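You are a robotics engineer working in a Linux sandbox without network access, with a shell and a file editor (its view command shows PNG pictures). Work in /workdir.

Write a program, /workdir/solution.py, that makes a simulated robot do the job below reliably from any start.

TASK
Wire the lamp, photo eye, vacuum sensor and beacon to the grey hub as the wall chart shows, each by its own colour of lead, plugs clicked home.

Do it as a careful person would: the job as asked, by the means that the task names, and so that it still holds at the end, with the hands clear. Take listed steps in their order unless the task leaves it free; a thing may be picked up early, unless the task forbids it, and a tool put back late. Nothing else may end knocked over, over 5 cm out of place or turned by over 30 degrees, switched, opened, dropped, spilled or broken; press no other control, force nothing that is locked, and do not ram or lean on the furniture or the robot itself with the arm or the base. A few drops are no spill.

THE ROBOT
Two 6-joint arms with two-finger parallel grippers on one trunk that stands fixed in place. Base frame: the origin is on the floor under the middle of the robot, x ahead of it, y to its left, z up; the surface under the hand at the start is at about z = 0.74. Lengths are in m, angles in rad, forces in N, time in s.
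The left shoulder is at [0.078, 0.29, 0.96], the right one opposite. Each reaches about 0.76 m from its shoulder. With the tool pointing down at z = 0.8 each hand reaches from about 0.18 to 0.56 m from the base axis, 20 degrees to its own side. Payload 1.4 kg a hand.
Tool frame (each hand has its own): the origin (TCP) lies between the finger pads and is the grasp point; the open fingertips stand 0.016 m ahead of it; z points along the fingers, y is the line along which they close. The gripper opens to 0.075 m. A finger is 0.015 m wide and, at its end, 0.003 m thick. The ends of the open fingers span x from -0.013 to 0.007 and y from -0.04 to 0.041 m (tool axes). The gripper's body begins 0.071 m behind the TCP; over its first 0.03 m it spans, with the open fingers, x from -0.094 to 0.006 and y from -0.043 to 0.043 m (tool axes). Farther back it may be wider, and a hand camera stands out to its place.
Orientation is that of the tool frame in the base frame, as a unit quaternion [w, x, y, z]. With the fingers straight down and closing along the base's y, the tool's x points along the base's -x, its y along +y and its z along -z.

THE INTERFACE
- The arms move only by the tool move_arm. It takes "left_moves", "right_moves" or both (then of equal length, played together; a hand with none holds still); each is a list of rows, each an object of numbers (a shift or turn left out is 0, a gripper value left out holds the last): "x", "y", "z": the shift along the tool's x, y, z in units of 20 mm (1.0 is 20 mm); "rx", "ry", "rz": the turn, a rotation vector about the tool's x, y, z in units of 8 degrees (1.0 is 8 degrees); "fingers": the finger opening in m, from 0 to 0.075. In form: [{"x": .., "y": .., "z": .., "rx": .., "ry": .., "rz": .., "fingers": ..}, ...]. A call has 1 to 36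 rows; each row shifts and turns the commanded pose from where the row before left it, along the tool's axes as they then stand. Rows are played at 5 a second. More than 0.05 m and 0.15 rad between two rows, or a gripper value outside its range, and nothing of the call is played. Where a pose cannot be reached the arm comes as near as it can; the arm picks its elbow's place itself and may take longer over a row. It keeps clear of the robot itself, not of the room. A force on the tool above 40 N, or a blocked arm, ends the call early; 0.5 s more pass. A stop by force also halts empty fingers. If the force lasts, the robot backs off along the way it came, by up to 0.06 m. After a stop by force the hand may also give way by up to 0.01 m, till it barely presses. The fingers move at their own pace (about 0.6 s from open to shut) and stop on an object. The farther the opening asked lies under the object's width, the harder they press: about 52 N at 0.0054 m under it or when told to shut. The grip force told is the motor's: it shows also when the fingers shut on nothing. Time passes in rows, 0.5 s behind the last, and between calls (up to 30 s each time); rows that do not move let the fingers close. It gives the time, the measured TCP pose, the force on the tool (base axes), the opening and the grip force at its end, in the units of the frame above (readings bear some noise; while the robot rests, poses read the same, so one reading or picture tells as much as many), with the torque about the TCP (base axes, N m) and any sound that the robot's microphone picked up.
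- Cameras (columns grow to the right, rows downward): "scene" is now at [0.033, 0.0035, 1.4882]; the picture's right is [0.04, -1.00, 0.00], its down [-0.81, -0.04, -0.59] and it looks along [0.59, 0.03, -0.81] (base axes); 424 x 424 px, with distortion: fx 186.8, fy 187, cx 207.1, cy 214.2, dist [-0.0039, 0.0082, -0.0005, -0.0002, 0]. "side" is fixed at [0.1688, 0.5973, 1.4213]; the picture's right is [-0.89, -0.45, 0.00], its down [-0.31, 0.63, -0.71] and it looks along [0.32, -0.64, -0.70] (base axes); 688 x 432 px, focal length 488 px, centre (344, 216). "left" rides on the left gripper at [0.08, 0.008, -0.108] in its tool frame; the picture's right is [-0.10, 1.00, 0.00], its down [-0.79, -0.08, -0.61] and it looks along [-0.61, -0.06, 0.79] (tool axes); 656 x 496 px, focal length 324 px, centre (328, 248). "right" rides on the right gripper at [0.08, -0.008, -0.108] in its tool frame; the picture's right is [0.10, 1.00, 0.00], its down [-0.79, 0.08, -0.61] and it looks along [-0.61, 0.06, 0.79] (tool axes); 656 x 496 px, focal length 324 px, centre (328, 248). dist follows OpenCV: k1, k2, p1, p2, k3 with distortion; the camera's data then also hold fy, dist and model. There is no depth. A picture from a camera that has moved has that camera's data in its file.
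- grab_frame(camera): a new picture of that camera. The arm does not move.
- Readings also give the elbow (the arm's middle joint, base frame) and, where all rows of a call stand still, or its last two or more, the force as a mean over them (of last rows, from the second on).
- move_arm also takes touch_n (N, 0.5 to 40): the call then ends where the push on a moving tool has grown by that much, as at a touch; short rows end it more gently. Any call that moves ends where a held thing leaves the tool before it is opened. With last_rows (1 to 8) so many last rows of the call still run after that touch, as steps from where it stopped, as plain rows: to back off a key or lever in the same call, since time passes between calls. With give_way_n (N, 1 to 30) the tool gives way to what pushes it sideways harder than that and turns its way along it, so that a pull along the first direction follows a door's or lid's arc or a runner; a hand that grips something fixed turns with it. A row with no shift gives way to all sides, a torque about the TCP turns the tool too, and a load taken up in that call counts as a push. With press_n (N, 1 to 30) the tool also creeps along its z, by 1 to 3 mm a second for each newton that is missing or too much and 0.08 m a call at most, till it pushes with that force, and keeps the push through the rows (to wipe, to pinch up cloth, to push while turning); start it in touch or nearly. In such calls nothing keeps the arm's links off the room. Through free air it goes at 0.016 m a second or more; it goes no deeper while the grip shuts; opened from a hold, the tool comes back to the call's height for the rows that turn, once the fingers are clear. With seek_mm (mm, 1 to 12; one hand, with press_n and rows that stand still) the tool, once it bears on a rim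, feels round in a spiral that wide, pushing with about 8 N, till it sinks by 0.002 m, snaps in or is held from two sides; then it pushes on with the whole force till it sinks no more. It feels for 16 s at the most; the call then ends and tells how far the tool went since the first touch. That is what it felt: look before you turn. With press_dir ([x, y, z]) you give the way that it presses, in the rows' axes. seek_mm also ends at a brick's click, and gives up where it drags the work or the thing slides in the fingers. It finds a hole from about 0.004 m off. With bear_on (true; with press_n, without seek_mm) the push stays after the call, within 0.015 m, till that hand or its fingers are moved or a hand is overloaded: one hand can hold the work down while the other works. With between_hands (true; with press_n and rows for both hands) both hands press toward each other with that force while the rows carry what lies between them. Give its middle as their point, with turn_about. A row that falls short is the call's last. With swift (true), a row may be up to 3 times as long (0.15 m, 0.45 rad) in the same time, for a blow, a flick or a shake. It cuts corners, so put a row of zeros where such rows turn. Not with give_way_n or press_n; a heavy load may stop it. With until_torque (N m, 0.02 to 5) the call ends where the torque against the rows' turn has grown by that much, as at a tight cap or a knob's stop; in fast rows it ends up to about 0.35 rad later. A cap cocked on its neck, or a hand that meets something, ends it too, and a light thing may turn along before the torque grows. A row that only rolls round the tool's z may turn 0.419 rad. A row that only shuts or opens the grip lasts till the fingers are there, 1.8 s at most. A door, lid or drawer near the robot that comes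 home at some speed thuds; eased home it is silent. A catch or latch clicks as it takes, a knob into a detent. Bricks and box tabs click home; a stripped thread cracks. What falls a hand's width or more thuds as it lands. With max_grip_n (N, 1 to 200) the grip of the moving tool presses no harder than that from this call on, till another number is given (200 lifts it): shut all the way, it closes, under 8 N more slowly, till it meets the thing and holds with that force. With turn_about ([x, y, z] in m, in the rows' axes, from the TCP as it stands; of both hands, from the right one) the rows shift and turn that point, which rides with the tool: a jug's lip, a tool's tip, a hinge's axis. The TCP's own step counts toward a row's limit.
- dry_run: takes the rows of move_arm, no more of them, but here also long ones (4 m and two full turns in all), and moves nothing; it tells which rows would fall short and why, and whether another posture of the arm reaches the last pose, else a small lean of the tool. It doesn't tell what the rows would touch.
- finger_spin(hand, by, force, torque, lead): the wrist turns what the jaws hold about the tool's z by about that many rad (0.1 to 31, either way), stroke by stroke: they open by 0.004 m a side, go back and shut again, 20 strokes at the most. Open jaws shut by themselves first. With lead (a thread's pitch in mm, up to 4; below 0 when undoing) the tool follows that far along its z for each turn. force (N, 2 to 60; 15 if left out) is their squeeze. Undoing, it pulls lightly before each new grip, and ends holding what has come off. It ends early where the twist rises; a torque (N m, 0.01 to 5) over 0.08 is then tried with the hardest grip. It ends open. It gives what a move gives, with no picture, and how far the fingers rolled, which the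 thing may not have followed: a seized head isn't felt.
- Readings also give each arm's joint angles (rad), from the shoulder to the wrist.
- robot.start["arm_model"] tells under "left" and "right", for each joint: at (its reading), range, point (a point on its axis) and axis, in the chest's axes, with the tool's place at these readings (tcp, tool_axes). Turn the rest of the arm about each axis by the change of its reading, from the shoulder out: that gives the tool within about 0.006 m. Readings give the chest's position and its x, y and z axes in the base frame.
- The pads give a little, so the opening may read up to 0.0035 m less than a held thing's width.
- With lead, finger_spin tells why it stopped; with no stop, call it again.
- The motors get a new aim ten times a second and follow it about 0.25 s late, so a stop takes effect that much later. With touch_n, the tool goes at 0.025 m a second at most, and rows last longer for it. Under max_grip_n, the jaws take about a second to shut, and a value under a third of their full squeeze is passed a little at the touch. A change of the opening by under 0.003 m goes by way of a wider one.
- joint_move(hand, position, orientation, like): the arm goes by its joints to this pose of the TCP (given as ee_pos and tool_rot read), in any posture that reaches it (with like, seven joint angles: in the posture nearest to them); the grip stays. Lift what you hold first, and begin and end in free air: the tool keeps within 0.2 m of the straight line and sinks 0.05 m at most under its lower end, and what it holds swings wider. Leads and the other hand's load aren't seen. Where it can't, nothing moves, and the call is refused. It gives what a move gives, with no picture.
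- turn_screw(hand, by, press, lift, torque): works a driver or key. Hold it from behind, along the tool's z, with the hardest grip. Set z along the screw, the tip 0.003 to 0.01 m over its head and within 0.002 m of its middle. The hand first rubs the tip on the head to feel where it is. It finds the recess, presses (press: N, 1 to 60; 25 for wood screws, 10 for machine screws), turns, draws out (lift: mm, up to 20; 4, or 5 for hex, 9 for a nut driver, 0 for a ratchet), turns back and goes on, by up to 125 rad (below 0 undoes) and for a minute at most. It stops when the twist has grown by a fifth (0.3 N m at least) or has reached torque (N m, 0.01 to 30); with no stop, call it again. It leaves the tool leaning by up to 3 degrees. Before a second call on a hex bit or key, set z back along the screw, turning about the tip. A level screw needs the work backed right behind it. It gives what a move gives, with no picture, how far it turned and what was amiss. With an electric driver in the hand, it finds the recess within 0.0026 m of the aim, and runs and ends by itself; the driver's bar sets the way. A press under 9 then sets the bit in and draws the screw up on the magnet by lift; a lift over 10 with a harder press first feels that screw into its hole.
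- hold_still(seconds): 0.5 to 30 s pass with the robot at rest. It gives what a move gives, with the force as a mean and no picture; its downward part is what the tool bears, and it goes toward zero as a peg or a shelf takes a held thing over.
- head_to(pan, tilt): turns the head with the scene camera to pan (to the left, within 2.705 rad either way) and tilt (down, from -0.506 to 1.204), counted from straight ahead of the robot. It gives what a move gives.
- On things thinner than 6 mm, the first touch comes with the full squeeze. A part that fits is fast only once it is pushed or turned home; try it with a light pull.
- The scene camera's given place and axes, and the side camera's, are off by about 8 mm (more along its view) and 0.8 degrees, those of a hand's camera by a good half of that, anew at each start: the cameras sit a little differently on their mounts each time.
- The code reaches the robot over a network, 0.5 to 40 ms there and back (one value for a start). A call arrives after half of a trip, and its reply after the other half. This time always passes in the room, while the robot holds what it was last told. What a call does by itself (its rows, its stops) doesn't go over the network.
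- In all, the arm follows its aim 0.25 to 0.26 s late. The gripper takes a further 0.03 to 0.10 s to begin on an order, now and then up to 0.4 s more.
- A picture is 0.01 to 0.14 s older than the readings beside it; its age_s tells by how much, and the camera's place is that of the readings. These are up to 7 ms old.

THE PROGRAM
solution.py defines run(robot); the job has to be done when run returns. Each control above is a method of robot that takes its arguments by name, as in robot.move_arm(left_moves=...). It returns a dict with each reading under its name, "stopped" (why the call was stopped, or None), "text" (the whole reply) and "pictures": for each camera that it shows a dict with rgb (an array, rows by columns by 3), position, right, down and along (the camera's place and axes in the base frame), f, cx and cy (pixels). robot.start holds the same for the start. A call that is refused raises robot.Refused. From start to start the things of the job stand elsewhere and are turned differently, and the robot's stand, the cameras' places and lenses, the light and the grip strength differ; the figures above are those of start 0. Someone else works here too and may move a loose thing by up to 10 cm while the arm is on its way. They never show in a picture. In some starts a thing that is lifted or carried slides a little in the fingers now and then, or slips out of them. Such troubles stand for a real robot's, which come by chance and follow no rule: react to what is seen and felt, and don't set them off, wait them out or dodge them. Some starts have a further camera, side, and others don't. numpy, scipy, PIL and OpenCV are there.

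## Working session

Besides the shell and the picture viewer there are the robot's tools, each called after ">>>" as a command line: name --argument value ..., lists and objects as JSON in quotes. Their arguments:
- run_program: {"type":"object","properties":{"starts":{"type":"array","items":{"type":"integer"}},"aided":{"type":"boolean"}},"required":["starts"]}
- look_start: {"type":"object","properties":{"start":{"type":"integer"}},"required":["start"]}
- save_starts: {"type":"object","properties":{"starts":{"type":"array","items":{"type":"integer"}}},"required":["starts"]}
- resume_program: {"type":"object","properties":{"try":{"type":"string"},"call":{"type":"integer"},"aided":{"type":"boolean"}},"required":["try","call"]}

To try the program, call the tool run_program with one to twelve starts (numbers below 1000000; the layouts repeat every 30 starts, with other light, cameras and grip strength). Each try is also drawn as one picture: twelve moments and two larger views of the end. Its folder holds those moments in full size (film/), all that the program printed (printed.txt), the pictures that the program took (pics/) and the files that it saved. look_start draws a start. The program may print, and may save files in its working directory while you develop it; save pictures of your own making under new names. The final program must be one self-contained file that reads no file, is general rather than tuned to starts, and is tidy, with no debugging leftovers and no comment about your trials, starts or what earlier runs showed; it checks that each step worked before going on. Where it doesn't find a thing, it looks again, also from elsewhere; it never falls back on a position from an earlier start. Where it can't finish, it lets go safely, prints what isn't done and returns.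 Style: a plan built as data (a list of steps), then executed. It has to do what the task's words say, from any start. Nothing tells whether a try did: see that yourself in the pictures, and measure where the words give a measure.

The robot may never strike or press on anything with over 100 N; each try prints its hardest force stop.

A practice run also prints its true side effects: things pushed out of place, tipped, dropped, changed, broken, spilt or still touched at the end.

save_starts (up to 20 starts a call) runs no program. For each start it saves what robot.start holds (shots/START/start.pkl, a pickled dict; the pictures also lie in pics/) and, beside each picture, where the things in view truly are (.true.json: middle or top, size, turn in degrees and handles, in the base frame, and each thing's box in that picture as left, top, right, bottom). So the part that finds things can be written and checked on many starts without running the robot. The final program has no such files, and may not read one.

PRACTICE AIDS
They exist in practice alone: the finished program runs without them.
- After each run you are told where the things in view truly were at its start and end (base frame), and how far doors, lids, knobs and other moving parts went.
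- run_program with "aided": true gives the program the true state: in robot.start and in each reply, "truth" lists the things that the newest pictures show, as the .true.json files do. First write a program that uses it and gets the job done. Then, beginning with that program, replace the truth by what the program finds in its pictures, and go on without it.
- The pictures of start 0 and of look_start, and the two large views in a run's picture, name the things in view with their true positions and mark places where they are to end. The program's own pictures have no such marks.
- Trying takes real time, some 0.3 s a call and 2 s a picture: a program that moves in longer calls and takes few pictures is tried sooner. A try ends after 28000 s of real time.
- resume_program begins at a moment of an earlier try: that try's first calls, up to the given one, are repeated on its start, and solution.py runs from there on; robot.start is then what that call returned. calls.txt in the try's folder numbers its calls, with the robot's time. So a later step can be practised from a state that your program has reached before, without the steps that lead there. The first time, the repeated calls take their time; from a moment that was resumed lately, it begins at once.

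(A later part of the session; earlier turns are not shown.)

```bash
cd /workdir; cp -r src src_v11; python3 dev/sm.py '050*' | cut -c1-420
```

```text
050_start270 
  61 red: Pr111 H Sllam.* Pl-105 H SrX2.* 
  154 green: Pr111 H SlX3.* Pl-55/s3.0 DOWN Pl-90 H Srbea.* 
  273 yellow: Pl111 H SrX1.* tw Pl90/s-6.0 DOWN Pl90/s-6.0 DOWN Pl90/s-6.0 DOWN Pr-70/s3.0 DOWN Pr-90 H Sleye.* tw 
  469 blue: P DRAGr90/s0.0 Pl111 H Srvac.* Pl-105 H SrX4....* T I 
  END 642 calls 884s real 1257s missing [] 
050_start271 
  69 red: Pr111 H Sllam.* Pr111 H SlX2.* 
  166 green: Pr111 H SlX3.* Pr-70/s-6.0 DOWN Pl-70/s3.0 DOWN Pl-105 H Srbea.* 
  300 yellow: Pr-105 H SlX1.* tw Pr-90/s14.5 H Sleye.* tw 
  400 blue: Pl111 H Srvac.* tw Pl-105 H SrX4.* tw T I 
  END 534 calls 723s real 1114s missing [] 
050_start274 
  71 red: Pr-105 H Sllam.* Pr111 H SlX2.* 
  168 green: Pr111 H SlX3.* Pr-70/s-6.0 DOWN Pr-90/s-6.0 DOWN Pl-90 DOWN Pl-105 H Srbea.* 
  321 yellow: Pl-105 H SrX1.* Pr111 H Sleye...* tw 
  454 blue: Pl-105 H Srvac.* Pl-105 H SrX4.* T I 
  END 580 calls 811s real 1241s missing [] 
050_start276 
  65 red: Pr111 H Sllam.* Pr111 H SlX2.* 
  171 green: Pr111 H SlX3.* Pl-90 H Srbea.* 
  271 yellow: Pr-90 H SlX1.* tw Pl-90/s-6.0 DOWN Pr-105 H Sleye.* 
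  397 blue: Pl-105 H Srvac.* Pl111 H SrX4.* T I 
  END 531 calls 690s real 1015s missing [] 
050_start277 
  67 red: Pr111 H Sllam.* Pl-105 H SrX2.* 
  169 green: Pr111 H SlX3.* Pl-70/s3.0 DOWN Pl-90 <245 the left forearm leant on something, up to 5 N> <246 the left forearm leant on something, up to 12 N> <247 the left forearm leant on something, up to 20 N> <248 the left forearm leant on something, up to 20 N> !248:[left hand is held back] <249 the left forearm leant on something, up to 6 N> P <251 the left forearm leant on something, up to 11 N>r-70/s-6.0 DOWN P
  315 yellow: Pl111 H SrX1.* Pl-90/s3.0 DOWN Pl-90/s3.0 DOWN Pr-90 H Sleye.* tw 
  472 blue: Pl111 H Srvac.* Pl90/s-6.0 DOWN Pl111 H SrX4.* T I 
  END 624 calls 870s real 1248s missing [] 
050_start281 
  61 red: Pr111 H Sllam.* <108 left OOR> Pr111 H SlX2.* 
  158 green: Pr-90 H SlX3.* Pl-105 H Srbea.* 
  259 yellow: Pr-105 H SlX1.* tw Pl-90/s-6.0 DOWN Pl-55/s3.0 Sleye.* tw 
  381 blue: Pl-105 H Srvac.* tw Pl-105 H SrX4...* tw T I 
  END 535 calls 693s real 1183s missing [] 
050_start283 
  65 red: Pr111 H Sllam.* Pr111 H SlX2.* 
  172 green: Pr111 H SlX3.* Pl-55/s3.0 DOWN Pl-70/s-6.0 DOWN Pl-105 H Srbea.* 
  302 yellow: Pl111 H SrX1.* Pl-90 H Sreye.* tw 
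  416 blue: Pl111 !428:[blue plug is no longer where it was] Pl111 H Srvac.* Pl111 !489:[left hand is held back] P DRAGr-90/s0.0 Pl111 H SrX4.* T I 
  END 601 calls 824s real 1209s missing [] 
050_start285 
  67 green: Pr111 H SlX3.* Pl-90 H Srbea..* 
  168 red: Pr111 H Sllam.* Pl-90 H SrX2.* 
  266 yellow: Pr-90 H SlX1.* tw Pr90/s-6.0 DOWN Pr-105 H Sleye.* 
  388 blue: Pl-70/s3.0 DOWN Pr-105 H SlX4.* P DRAGl90/s0.0 P DRAGl90/s0.0 Pl-105 H Srvac..* tw T I 
  END 579 calls 790s real 1198s missing [] 
050_start290 
  65 red: Pr-105 H Sllam.* Pr111 H SlX2.* 
  169 green: Pr111 H SlX3.* Pl-90 !224:[left hand is held back] Pl-90 H Srbea.* 
  266 yellow: Pl111 H SrX1.* tw <320 right OOR> !320:[right arm cannot go on] P DRAGr-90/s0.0 Pr111 H Sleye.* 
  399 blue: Pl111 H Srvac.* Pl111 H SrX4.* T I 
  END 529 calls 705s real 1045s missing [] 
050_start291 
  65 red: Pr111 H Sllam.* Pl-70/s-6.0 DOWN Pr111 H SlX2.* 
  184 green: Pr111 H SlX3.* Pl-55/s3.0 DOWN Pl-90 H Srbea..* 
  308 yellow: Pl111 H SrX1.* tw P DRAGl90/s0.0 Pr-90 H Sleye.* tw 
  434 blue: Pl111 H Srvac.* Pl111 H SrX4.* T I 
  END 575 calls 798s real 1122s missing [] 
050_start292 
  65 red: Pr111 H SlX2.* Pr111 H Sllam.* 
  168 green: Pr-105 H SlX3.* Pl-55/s-6.0 DOWN Pl-70/s-6.0 DOWN Pl-90 H Srbea.* 
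  302 yellow: Pr-105 H SlX1.* Pr-70/s-6.0 DOWN Pr-90 H Sleye.* 
  421 blue: P DRAGr90/s0.0 Pl111 H SrX4.* P DRAGl70/s0.0 P DRAGl70/s0.0 Pl111 H Srvac.* T I 
  END 603 calls 819s real 1169s missing [] 
050_start299 
  75 red: Pr111 H Sllam.* Pr111/s14.5 !139:[fingers did not close on red plug alone] Pr111 !155:[fingers did not close on red plug alone] Pl-90/s-6.0 DOWN Pl90/s-6.0 DOWN Pl90/s3.0 DOWN Pl60/s3.0 SlX2..* 
  257 green: Pr-90 H SlX3...* Pr-55/s-6.0 Srbea.* 
  364 yellow: Pr-105 H SlX1.* tw Pr-105 H Sleye.* tw 
  456 blue: Pl111 H Srvac.* tw Pr-70/s3.0 DOWN Pl111 H SrX4.* <586 right OOR> tw T I 
  END 621 calls 861s real 1241s missing [] 
```

```bash
cd /workdir; ls; ls dev; wc -l src/*.py; ls -d runs/* 2>/dev/null | tail -5; ls | head -50
```

```text
__pycache__
dev
pics
runs
shots
solution.py
src
src_v1
src_v10
src_v11
src_v2
src_v3
src_v4
src_v5
src_v6
src_v7
src_v8
src_v9
start0
ba.py
ba0.pkl
ba1.pkl
ba13.pkl
base.py
batch.sh
bl.py
build.sh
c1.py
cams0.pkl
ch.py
cr.py
e.py
ed.py
em.py
em2.py
exp.py
f1.py
fing.pkl
fing.py
g1.py
geo.py
h1.py
hk.py
ho.py
ho2.py
ho3.py
hook.py
kin.py
l1.py
l2.py
lay.py
lg.sh
lib.py
ls.py
lv.py
mkres.py
mm.py
mont.py
names.py
o.py
o2.py
obs.py
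obs0.pkl
obs1.pkl
obs13.pkl
ov.py
pb.py
prof.py
pv.py
resume.py
rid.py
rid2.py
rid3.py
rod.py
rod1.py
rod2.py
rod3.py
rod4.py
rod5.py
rp.py
rs.py
s1.py
s2.py
s3.py
s4.py
s5.py
se.py
se2.py
se3.py
se4.py
se5.py
show.py
sm.py
smoke.py
sol.py
sp.py
st.py
st2.py
sy.py
t1.py
t2.py
t3.py
t4.py
t5.py
tru.py
tw1.py
tw2.py
twin.py
vis.py
vw.py
w1.py
w2.py
wb.py
wr.py
zoom.py
   199 src/a_core.py
   373 src/b_vision.py
   245 src/c_world.py
   316 src/d_arm.py
   265 src/e_job.py
   610 src/f_job.py
  2008 total
runs/050_start285
runs/050_start290
runs/050_start291
runs/050_start292
runs/050_start299
__pycache__
dev
pics
runs
shots
solution.py
src
src_v1
src_v10
src_v11
src_v2
src_v3
src_v4
src_v5
src_v6
src_v7
src_v8
src_v9
start0
```

```bash
cd /workdir; cat src/a_core.py src/c_world.py
```

```text
"""Wire the lamp, photo eye, vacuum sensor and beacon to the hub as the wall chart shows.

The plugs lie flat and the sockets face up. So one hand picks a plug up by its front end,
the other takes it from behind and pushes it into its socket until it clicks.
"""
import itertools
import re
from collections import Counter
from contextlib import suppress
from dataclasses import dataclass, field

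import cv2
import numpy as np
from scipy import ndimage
from scipy.spatial.transform import Rotation

UP = np.array([0.0, 0.0, 1.0])
TABLE = 0.74
COLOURS = ("red", "yellow", "green", "blue")

# A plug is measured along its axis from the middle of its coloured body toward the pin.
BODY_RADIUS, BODY_HALF, PIN_END, PIN_LENGTH = 0.0069, 0.0112, 0.0288, 0.008
SEATED, PLUG_TOP = PIN_END - PIN_LENGTH, 0.048 * UP
RING_RADIUS = 0.0085


class Setback(Exception):
    """A step did not work out and may be tried again."""


class OutOfReach(Setback):
    """The arm has gone only as far as it can."""


# ---------------------------------------------------------------- geometry

def norm(v):
    return np.linalg.norm(v, axis=-1)


def unit(v):
    return v / np.maximum(norm(v), 1e-12)[..., None]


def dot(a, b):
    return (a * b).sum(-1)


def turn(vector):
    return Rotation.from_rotvec(vector).as_matrix()


def rotvec(matrix):
    return Rotation.from_matrix(matrix).as_rotvec()


def apply(R, v):
    return (R @ np.asarray(v)[..., None])[..., 0]


def heading(angle):
    return np.stack([np.cos(angle), np.sin(angle), 0 * angle], -1)


def grid(*axes):
    return [a.ravel() for a in np.meshgrid(*axes, indexing="ij")]


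def thinned(points, spacing):
    return points[np.unique(np.round(points[:, :2] / spacing), axis=0, return_index=True)[1]]


def segment_distance(points, a, b):
    along = np.clip(dot(points - a, b - a) / dot(b - a, b - a), 0, 1)
    return norm(points - a - along[..., None] * (b - a))


def box_distance(points, low, high):
    out = np.maximum(np.subtract(low, points), points - high)
    return norm(np.maximum(out, 0)) + np.minimum(out.max(-1), 0)


# ---------------------------------------------------------------- kinematics

SIDE = {"left": -1, "right": 1}
JOINT_LOW = np.array([-2.583, -1.536, 0.30, -1.536, 0.035, -2.059])
JOINT_HIGH = np.array([3.019, 2.059, 3.054, 1.536, 3.107, 2.059])
UPPER_ARM, FOREARM, WRIST_LINK = 0.264, 0.2523, 0.0739
ELBOW_ZERO, WRIST_ZERO = 1.811, 0.2404
WRIST = np.array([-0.0443, 0.0, -0.1664])
PAD = np.array([-0.0005, 0.0, 0.0105])
OPEN = 0.075
FINGERS_DOWN = np.diag([-1.0, 1.0, -1.0])


def arm_base(hand):
    return np.array([0.06, -0.3 * SIDE[hand], 0.96])


def inverse(hand, p, R):
    """Joint angles for tool poses."""
    side = SIDE[hand]
    wrist = p + R @ WRIST - arm_base(hand)
    azimuth = np.arctan2(wrist[..., 1], wrist[..., 0])
    out, x, z = heading(azimuth), R[..., 0], R[..., 2]
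    pitch = np.arctan2(-z[..., 2], dot(z, out))
    swing = np.arcsin(np.clip(dot(z, np.cross(UP, out)), -1, 1))
    r = dot(wrist, out) - 0.02 - WRIST_LINK * np.cos(pitch)
    h = wrist[..., 2] + WRIST_LINK * np.sin(pitch)
    d, rise = np.hypot(r, h), np.arctan2(h, r)
    upper, lower = (np.arccos(np.clip((a * a + d * d - b * b) / (2 * a * d), -1, 1))
                    for a, b in ((UPPER_ARM, FOREARM), (FOREARM, UPPER_ARM)))
    shoulder = np.pi / 2 - rise - upper
    level = -out * np.sin(pitch)[..., None] - UP * np.cos(pitch)[..., None]
    roll = np.arctan2(dot(np.cross(level, x), z), dot(level, x))
    return np.stack([side * azimuth, shoulder, lower - rise - shoulder + ELBOW_ZERO,
                     pitch - lower + rise - WRIST_ZERO, np.pi / 2 - side * swing, side * roll], -1)


def chain(hand, q):
    """Tool position and axes, and a point on each joint's axis with that axis."""
    side = SIDE[hand]
    out = heading(side * q[..., 0])
    across = np.cross(UP, out)
    _, q2, q3, q4, q5, q6 = np.moveaxis(q[..., None], -2, 0)

    def ray(dip):
        return out * np.cos(dip) - UP * np.sin(dip)

    slope = q2 + q3 - ELBOW_ZERO
    pitch, swing, roll = slope + q4 + WRIST_ZERO, side * (np.pi / 2 - q5), side * q6
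    base = arm_base(hand) + 0 * out
    shoulder = base + 0.02 * out
    elbow = shoulder + UPPER_ARM * ray(q2 - np.pi / 2)
    cuff = elbow + FOREARM * ray(slope)
    wrist = cuff + WRIST_LINK * ray(pitch)
    z = ray(pitch) * np.cos(swing) + across * np.sin(swing)
    level = ray(pitch + np.pi / 2)
    x = level * np.cos(roll) + np.cross(z, level) * np.sin(roll)
    R = np.stack([x, np.cross(z, x), z], -1)
    points = np.stack([base, shoulder, elbow, cuff, wrist, wrist], -2)
    axes = np.stack([side * UP + 0 * out, across, across, across, side * level, side * z], -2)
    return wrist - R @ WRIST, R, points, axes


def forward(hand, q):
    return chain(hand, q)[:2]


def joint_margin(q):
    return np.minimum(q - JOINT_LOW, JOINT_HIGH - q).min(-1)


def gravity_torque(hand, q):
    p, R, points, axes = chain(hand, q)
    _, shoulder, elbow, cuff, wrist, _ = np.moveaxis(points, -2, 0)
    masses = (((shoulder + elbow) / 2, 1.0, 1), (elbow, 0.4, 1), ((elbow + cuff) / 2, 0.7, 2),
              (cuff, 0.3, 2), (wrist, 0.4, 3), (p + R @ [-0.035, 0, -0.1], 0.9, 5))
    return sum(dot(np.cross(place[..., None, :] - points, -9.81 * mass * UP), axes) * (np.arange(6) <= link)
               for place, mass, link in masses)


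# Balls (x, y, z, radius in the tool frame) that fill one finger and the rest of the hand.
FINGER_BALLS = np.array([
    [2, 1.3, 13, 3.5], [-4, 1.3, 13, 3.5], [2, 2, 6, 4], [-9, 2, 6, 4], [1, 3, -3, 5], [-16, 3, -2, 5],
    [-1, 4, -14, 7], [-23, 4, -12, 7], [-3, 8, -30, 10], [-20, 8, -30, 10], [-34, 6, -26, 8],
    [-6, 11, -50, 14], [-28, 11, -50, 14], [-48, 9, -42, 11], [-68, 11, -54, 12]]) / 1000
HAND_BALLS = np.array(
    [[x, y, -86, 21] for x in (-78, -44, -10) for y in (-28, 0, 28)]
    + [[-44, 0, -125, 36], [15, 0, -128, 14], [40, 0, -128, 14], [62, 0, -128, 14], [88, 0, -118, 28]]) / 1000
ARM_RADII = [0.06, 0.05, 0.045, 0.045, 0.045, 0.052, 0.04, 0.04]
BALL_RADII = np.r_[FINGER_BALLS[:, 3], FINGER_BALLS[:, 3], HAND_BALLS[:, 3], ARM_RADII]


def hand_balls(width):
    finger = FINGER_BALLS[:, :3] + [0, width / 2, 0]
    return np.vstack([finger, finger * [1, -1, 1], HAND_BALLS[:, :3]])


def arm_balls(hand, q, width):
    p, R, points, axes = chain(hand, q)
    elbow, cuff, wrist = np.moveaxis(points[..., 2:5, :], -2, 0)
    links = [elbow + (cuff - elbow) * t for t in np.linspace(0, 1, 6)]
    links += [wrist, wrist - 0.045 * SIDE[hand] * axes[..., 4, :]]
    return np.concatenate([p[..., None, :] + hand_balls(width) @ np.swapaxes(R, -1, -2), np.stack(links, -2)], -2)


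def gaps_between(mine, theirs):
    """The gap between each ball of one arm and the other arm."""
    squares = dot(mine, mine)[..., None] + dot(theirs, theirs)[..., None, :] - 2 * mine @ np.swapaxes(theirs, -1, -2)
    return (np.sqrt(abs(squares)) - BALL_RADII).min(-1) - BALL_RADII


def grasp_axes(axis, closing, angle):
    """Tool axes that close along `closing`, with `axis` turned by `angle` from z toward x."""
    angle = np.asarray(angle)[..., None]
    third = np.cross(closing, axis)
    z = axis * np.cos(angle) - third * np.sin(angle)
    return np.stack([np.cross(closing, z), closing + 0 * z, z], -1)


# ---------------------------------------------------------------- the bench

# The bolted row, from the hub's middle: each socket's offset along y and its height over the table.
ROW = {"lamp": (0.3, 0.04), "eye": (0.185, 0.04), "X1": (0.075, 0.0325), "X2": (0.025, 0.0325),
       "X3": (-0.025, 0.0325), "X4": (-0.075, 0.0325), "vacuum": (-0.19, 0.0365), "beacon": (-0.307, 0.0305)}
# How far the housing under a socket reaches to the right and to the left.
HOUSINGS = {"lamp": (0.04, 0.04), "eye": (0.023, 0.023), "X2": (0.126, 0.076), "vacuum": (0.034, 0.034),
            "beacon": (0.086, 0.036)}
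TOWER = np.array([-0.012, -0.055, 0.0])
WALL_BEHIND, EDGE_BEFORE, WALL_RIGHT, SHELF_LEFT = 0.305, 0.07, 0.59, 0.52
PLATFORM_EDGE = np.array([0.158, 0.0, 0.85])
PLATFORM = ([-0.3, -0.445, 0.785], PLATFORM_EDGE + [0.005, 0.445, 0.008])
HEAD_POLE = ([-0.1, -0.07, 0.8], [0.08, 0.07, 1.7])
TRAVEL_FLOOR, OVER_LEADS = 0.8, 0.87
LEAD_REACH, LOOP_LENGTH, LOOP_HEIGHT = 0.29, 0.37, 0.8


class Calibration:
    """Estimates the sockets' places together with each arm's errors from sightings of the rings.

    An arm has six joint offsets, six sags under load, a shift of its tool and a turn of its camera.
    """

    ARM_MEAN = np.r_[[0] * 9, [0.01] * 3, [0] * 6]
    ARM_SPREAD = np.r_[[0.035] * 6, 1e-5, 0.002, 0.003, 0.01, 0.015, 0.03, [0.0015] * 3, [0.003] * 3]
    JOINT_PLAY, PIXEL_NOISE = 0.0025, 0.4
    PART = {"left": slice(0, 18), "right": slice(18, 36)}

    def __init__(self):
        row = np.array([[0.33, 0.04 + y, TABLE + z] for y, z in ROW.values()])
        swing = np.cross(UP, row - row.mean(0)).ravel()
        self.spread = np.diag(np.r_[self.ARM_SPREAD, self.ARM_SPREAD, [0.002, 0.002, 0.0015] * len(ROW)] ** 2)
        self.spread[36:, 36:] += np.tile(np.diag([0.12, 0.1, 0.001]) ** 2, (len(ROW), len(ROW)))
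        self.spread[36:, 36:] += 0.02 ** 2 * np.outer(swing, swing)
        self.prior = np.r_[self.ARM_MEAN, self.ARM_MEAN, row.ravel()]
        self.prior_weight = np.linalg.inv(self.spread)
        self.state = self.prior.copy()
        self.mounts = {hand: nominal_mount(hand) for hand in SIDE}
        self.sightings = []

    @property
    def sockets(self):
        return dict(zip(ROW, self.state[36:].reshape(-1, 3)))

    def joint_error(self, hand, q):
        errors = self.state[self.PART[hand]]
        return errors[:6] + errors[6:12] * gravity_torque(hand, q)

    def tool_shift(self, hand):
        return self.state[self.PART[hand]][12:15]

    def poses(self, hand, q, state):
        """The true poses of the tool and its camera at these joint readings."""
        errors = state[..., self.PART[hand]]
        p, R = forward(hand, q + errors[..., :6] + errors[..., 6:12] * gravity_torque(hand, q))
        p, carrier = p + apply(R, errors[..., 12:15]), R @ turn(errors[..., 15:])
        return (p, R), (p + carrier @ self.mounts[hand][0], carrier @ self.mounts[hand][1])

    def predict(self, hand, q, focal):
        """Where the rings show from the picture's middle, how that varies with the state, and its noise."""
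        states = self.state + 1e-6 * np.eye(len(self.state) + 1, len(self.state), -1)
        place, axes = self.poses(hand, q, states)[1]
        local = (states[:, 36:].reshape(len(states), -1, 3) - place[:, None]) @ axes
        pixels = (focal * local[..., :2] / np.maximum(local[..., 2:], 0.02)).reshape(len(states), -1)
        J = (pixels[1:] - pixels[0]).T / 1e-6
        play = self.JOINT_PLAY * J[:, self.PART[hand]][:, :6]
        return pixels[0], J, play @ play.T + self.PIXEL_NOISE ** 2 * np.eye(len(J))

    def match(self, hand, q, view):
        """Tell which ring in the picture is which socket; empty unless one reading is clearly the best."""
        spots = ring_spots(view) - view.middle
        expected, J, noise = self.predict(hand, q, view.focal)
        spread = J @ self.spread @ J.T + noise
        spread += np.diag(2 + 5e-4 * np.diag(spread))

        def surprise(pairs):
            rows = pixel_rows(pairs)
            miss = spots[list(pairs.values())].ravel() - expected[rows]
            return miss @ np.linalg.solve(spread[np.ix_(rows, rows)], miss)

        near = np.flatnonzero(norm(expected.reshape(-1, 2)) < 2 * view.focal)
        options = [pair for pair in itertools.product(near, range(len(spots))) if surprise(dict([pair])) < 16]
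        readings = []
        for seed in options:
            pairs = dict([seed])
            while more := [{**pairs, k: j} for k, j in options if k not in pairs and j not in pairs.values()]:
                grown = min(more, key=surprise)
                if surprise(grown) > surprise(pairs) + 14:
                    break
                pairs = grown
            readings.append((12 * len(pairs) - surprise(pairs), pairs))
        merit, best = max(readings, key=lambda reading: reading[0], default=(0, {}))
        rival = max((other for other, pairs in readings if not pairs.items() & best.items()), default=0)
        return {k: spots[j] for k, j in best.items()} if len(best) >= 3 and merit > rival + 7 else {}

    def add(self, hand, q, focal, rings):
        self.sightings.append((hand, q, focal, pixel_rows(rings), np.ravel(list(rings.values()))))
        for _ in range(4 if len(self.sightings) < 25 else 1):
            weight, pull = self.prior_weight.copy(), self.prior_weight @ (self.prior - self.state)
            for *shot, rows, seen in self.sightings:
                expected, J, noise = self.predict(*shot)
                miss, trust = seen - expected[rows], np.linalg.inv(noise[np.ix_(rows, rows)])
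                trust /= np.sqrt(1 + miss @ trust @ miss / (3 * len(rows)))
                weight += J[rows].T @ trust @ J[rows]
                pull += J[rows].T @ trust @ miss
            self.spread = np.linalg.inv(weight)
            self.state = self.state + self.spread @ pull


def pixel_rows(rings):
    return [2 * ring + k for ring in rings for k in (0, 1)]


@dataclass
class Bench:
    """What is known of the bench: the row, the plugs that stand in it, and what was last seen and heard."""
    calibration: Calibration = field(default_factory=Calibration)
    chart: dict = field(default_factory=dict)
    plugged: dict = field(default_factory=dict)
    lying: list = field(default_factory=list)
    views: list = field(default_factory=list)
    overhung: list = field(default_factory=list)
    heard: Counter = field(default_factory=Counter)

    @property
    def sockets(self):
        return self.calibration.sockets

    @property
    def hub(self):
        return (self.sockets["X2"] + self.sockets["X3"]) / 2

    @property
    def standoff(self):
        """How far the row is from the robot's platform."""
        return self.hub[0] - PLATFORM_EDGE[0]

    @property
    def cramped(self):
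        """Whether a loop of lead that falls toward the robot can come to rest on it."""
        return self.standoff < LOOP_LENGTH / 2

    def partner(self, name):
        """The socket that this one is to be wired to."""
        return next(end for ends in self.chart.values() if name in ends for end in ends if end != name)

    def span(self, name):
        return self.sockets[self.partner(name)] - self.sockets[name]

    def narrow(self, name):
        """Whether this socket is so near its partner that their lead stands in a tall loop."""
        return norm(self.span(name)) < LOOP_LENGTH / 2

    def from_hub(self, points):
        """How far points are behind the hub, and to its left along the row."""
        left = unit((self.sockets["lamp"] - self.sockets["beacon"]) * [1, 1, 0])
        return (points - self.hub) @ np.transpose([np.cross(left, UP), left])

    def housing_distance(self, points, names=HOUSINGS):
        return np.minimum.reduce([box_distance(points - self.sockets[name], [-0.047, -HOUSINGS[name][0], -0.1],
                                               [0.023, HOUSINGS[name][1], 0]) for name in names])

    def tower_distance(self, points):
        foot = self.sockets["beacon"] + TOWER
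        return segment_distance(points, foot, foot + 0.065 * UP) - 0.018

    def plugged_distance(self, points, height=0.04):
        gaps = [segment_distance(points, self.sockets[name], self.sockets[name] + height * UP) for name in self.plugged]
        return np.minimum.reduce(gaps + [np.ones(points.shape[:-1])]) - BODY_RADIUS

    def distance(self, points, travelling=False):
        """How far points are from all that is fixed, the table aside. Travel also keeps over the leads."""
        gaps = [box_distance(points, *PLATFORM), box_distance(points, *HEAD_POLE)]
        gaps += [segment_distance(points - arm_base(hand), -0.11 * UP, 0.03 * UP) - 0.064 for hand in SIDE]
        if not self.calibration.sightings:
            return np.minimum.reduce(gaps + [points[..., 2] - 0.85, 0.51 - points[..., 0], 0.46 - abs(points[..., 1])])
        gaps += [-box_distance(self.from_hub(points), [-1, -WALL_RIGHT], [WALL_BEHIND, SHELF_LEFT]), self.tower_distance(points)]
        if travelling:
            return np.minimum.reduce(gaps + [points[..., 2] - TRAVEL_FLOOR, self.plugged_distance(points, 0.05) - 0.023])
        return np.minimum.reduce(gaps + [self.housing_distance(points), self.plugged_distance(points)])

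    def in_the_open(self, view, places):
        """Whether places are on the table, with nothing coloured that is fixed between them and the camera."""
        sight = places[:, None] + unit(view.place - places)[:, None] * np.arange(-0.01, 0.2, 0.005)[:, None]
        gaps = [self.housing_distance(sight, ("lamp", "eye", "vacuum")) + 0.003,
                self.tower_distance(sight), self.plugged_distance(sight) - 0.003]
        on_table = box_distance(self.from_hub(places), [-EDGE_BEFORE, -WALL_RIGHT], [WALL_BEHIND + 0.01, 0.47]) < 0
        return on_table & (np.minimum.reduce(gaps).min(1) > 0)

    def plug_places(self, view, colour):
        places = thick_places(view, colour)
        return places[self.in_the_open(view, places)]

    def note(self, view):
        """Bring what is known of the loose plugs up to date, and give those that this view shows."""
        self.views = self.views[-11:] + [view]
        seen = [plug for colour in COLOURS for plug in find_lying(view, colour, self.plug_places(view, colour))]
        kept = [old for old in self.lying if all(norm(old.centre - new.centre) > 0.012 for new in seen)
                and self.covered(old.centre + 0.004 * CIRCLE, [old.colour]).any()]
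        self.lying = []
        for colour in COLOURS:
            loose = 2 - list(self.plugged.values()).count(colour)
            self.lying += [plug for plug in seen + kept if plug.colour == colour][:loose]
        self.overhung = [self.under_loop(colour) for colour in self.chart if list(self.plugged.values()).count(colour) == 2]
        return seen

    def under_loop(self, colour):
        """Places over which a connected lead hangs, or that it encloses with the row."""
        ends = np.array([self.sockets[name] + PLUG_TOP for name in self.chart[colour]])
        middle = ends.mean(0) * [1, 1, 0] + LOOP_HEIGHT * UP
        places = middle + np.transpose(grid(np.arange(0.04, 0.2, 0.003), np.arange(-0.2, 0.2, 0.003), [0]))
        places = places[(norm(places[:, None] - ends).sum(1) < LOOP_LENGTH) & self.covered(places, [colour])]
        return np.linspace(middle + 0 * places, places, 12).reshape(-1, 3)

    def overhang(self, place):
        """From 0 to 1, how likely fingers that come down on this place are to pass through a loop."""
        gap = min((norm((under - place)[:, :2]).min(initial=1) for under in self.overhung), default=1)
        return np.interp(gap, [0.008, 0.03], [1, 0])

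    def note_unplugged(self, name):
        """An empty socket accounts for one of the pops that were heard."""
        del self.plugged[name]
        self.heard -= Counter(pop=1)

    def covered(self, points, colours=COLOURS):
        """Whether a lead lay at each of these points when it was last in sight."""
        answer = np.zeros(points.shape[:-1], bool)
        for view in self.views:
            pixels = view.project(points)
            shown = (sample(view.free, pixels, 0) > 0) & (unit(view.place - points)[..., 2] > 0.5)
            answer = np.where(shown, sum(sample(view.mask[colour], pixels, 0) for colour in colours) > 0, answer)
        return answer

    def lying_distance(self, points, apart_from):
        """How far points are from the loose plugs, save the one at the given place."""
        gaps = [segment_distance(points, plug.centre - 0.009 * plug.axis, plug.centre + 0.02 * plug.axis)
                for plug in self.lying if norm(plug.centre - apart_from) > 0.006]
        return np.minimum.reduce(gaps + [np.ones(points.shape[:-1])]) - BODY_RADIUS

    def within_reach(self, colour, centres, axes):
        """Whether the lead is long enough for its loose plug to be at these poses."""
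        fixed = [self.sockets[name] + 0.08 * UP for name, lead in self.plugged.items() if lead == colour]
        return norm(centres - 0.06 * axes - fixed[0]) < LEAD_REACH if fixed else np.ones(centres.shape[:-1], bool)
```

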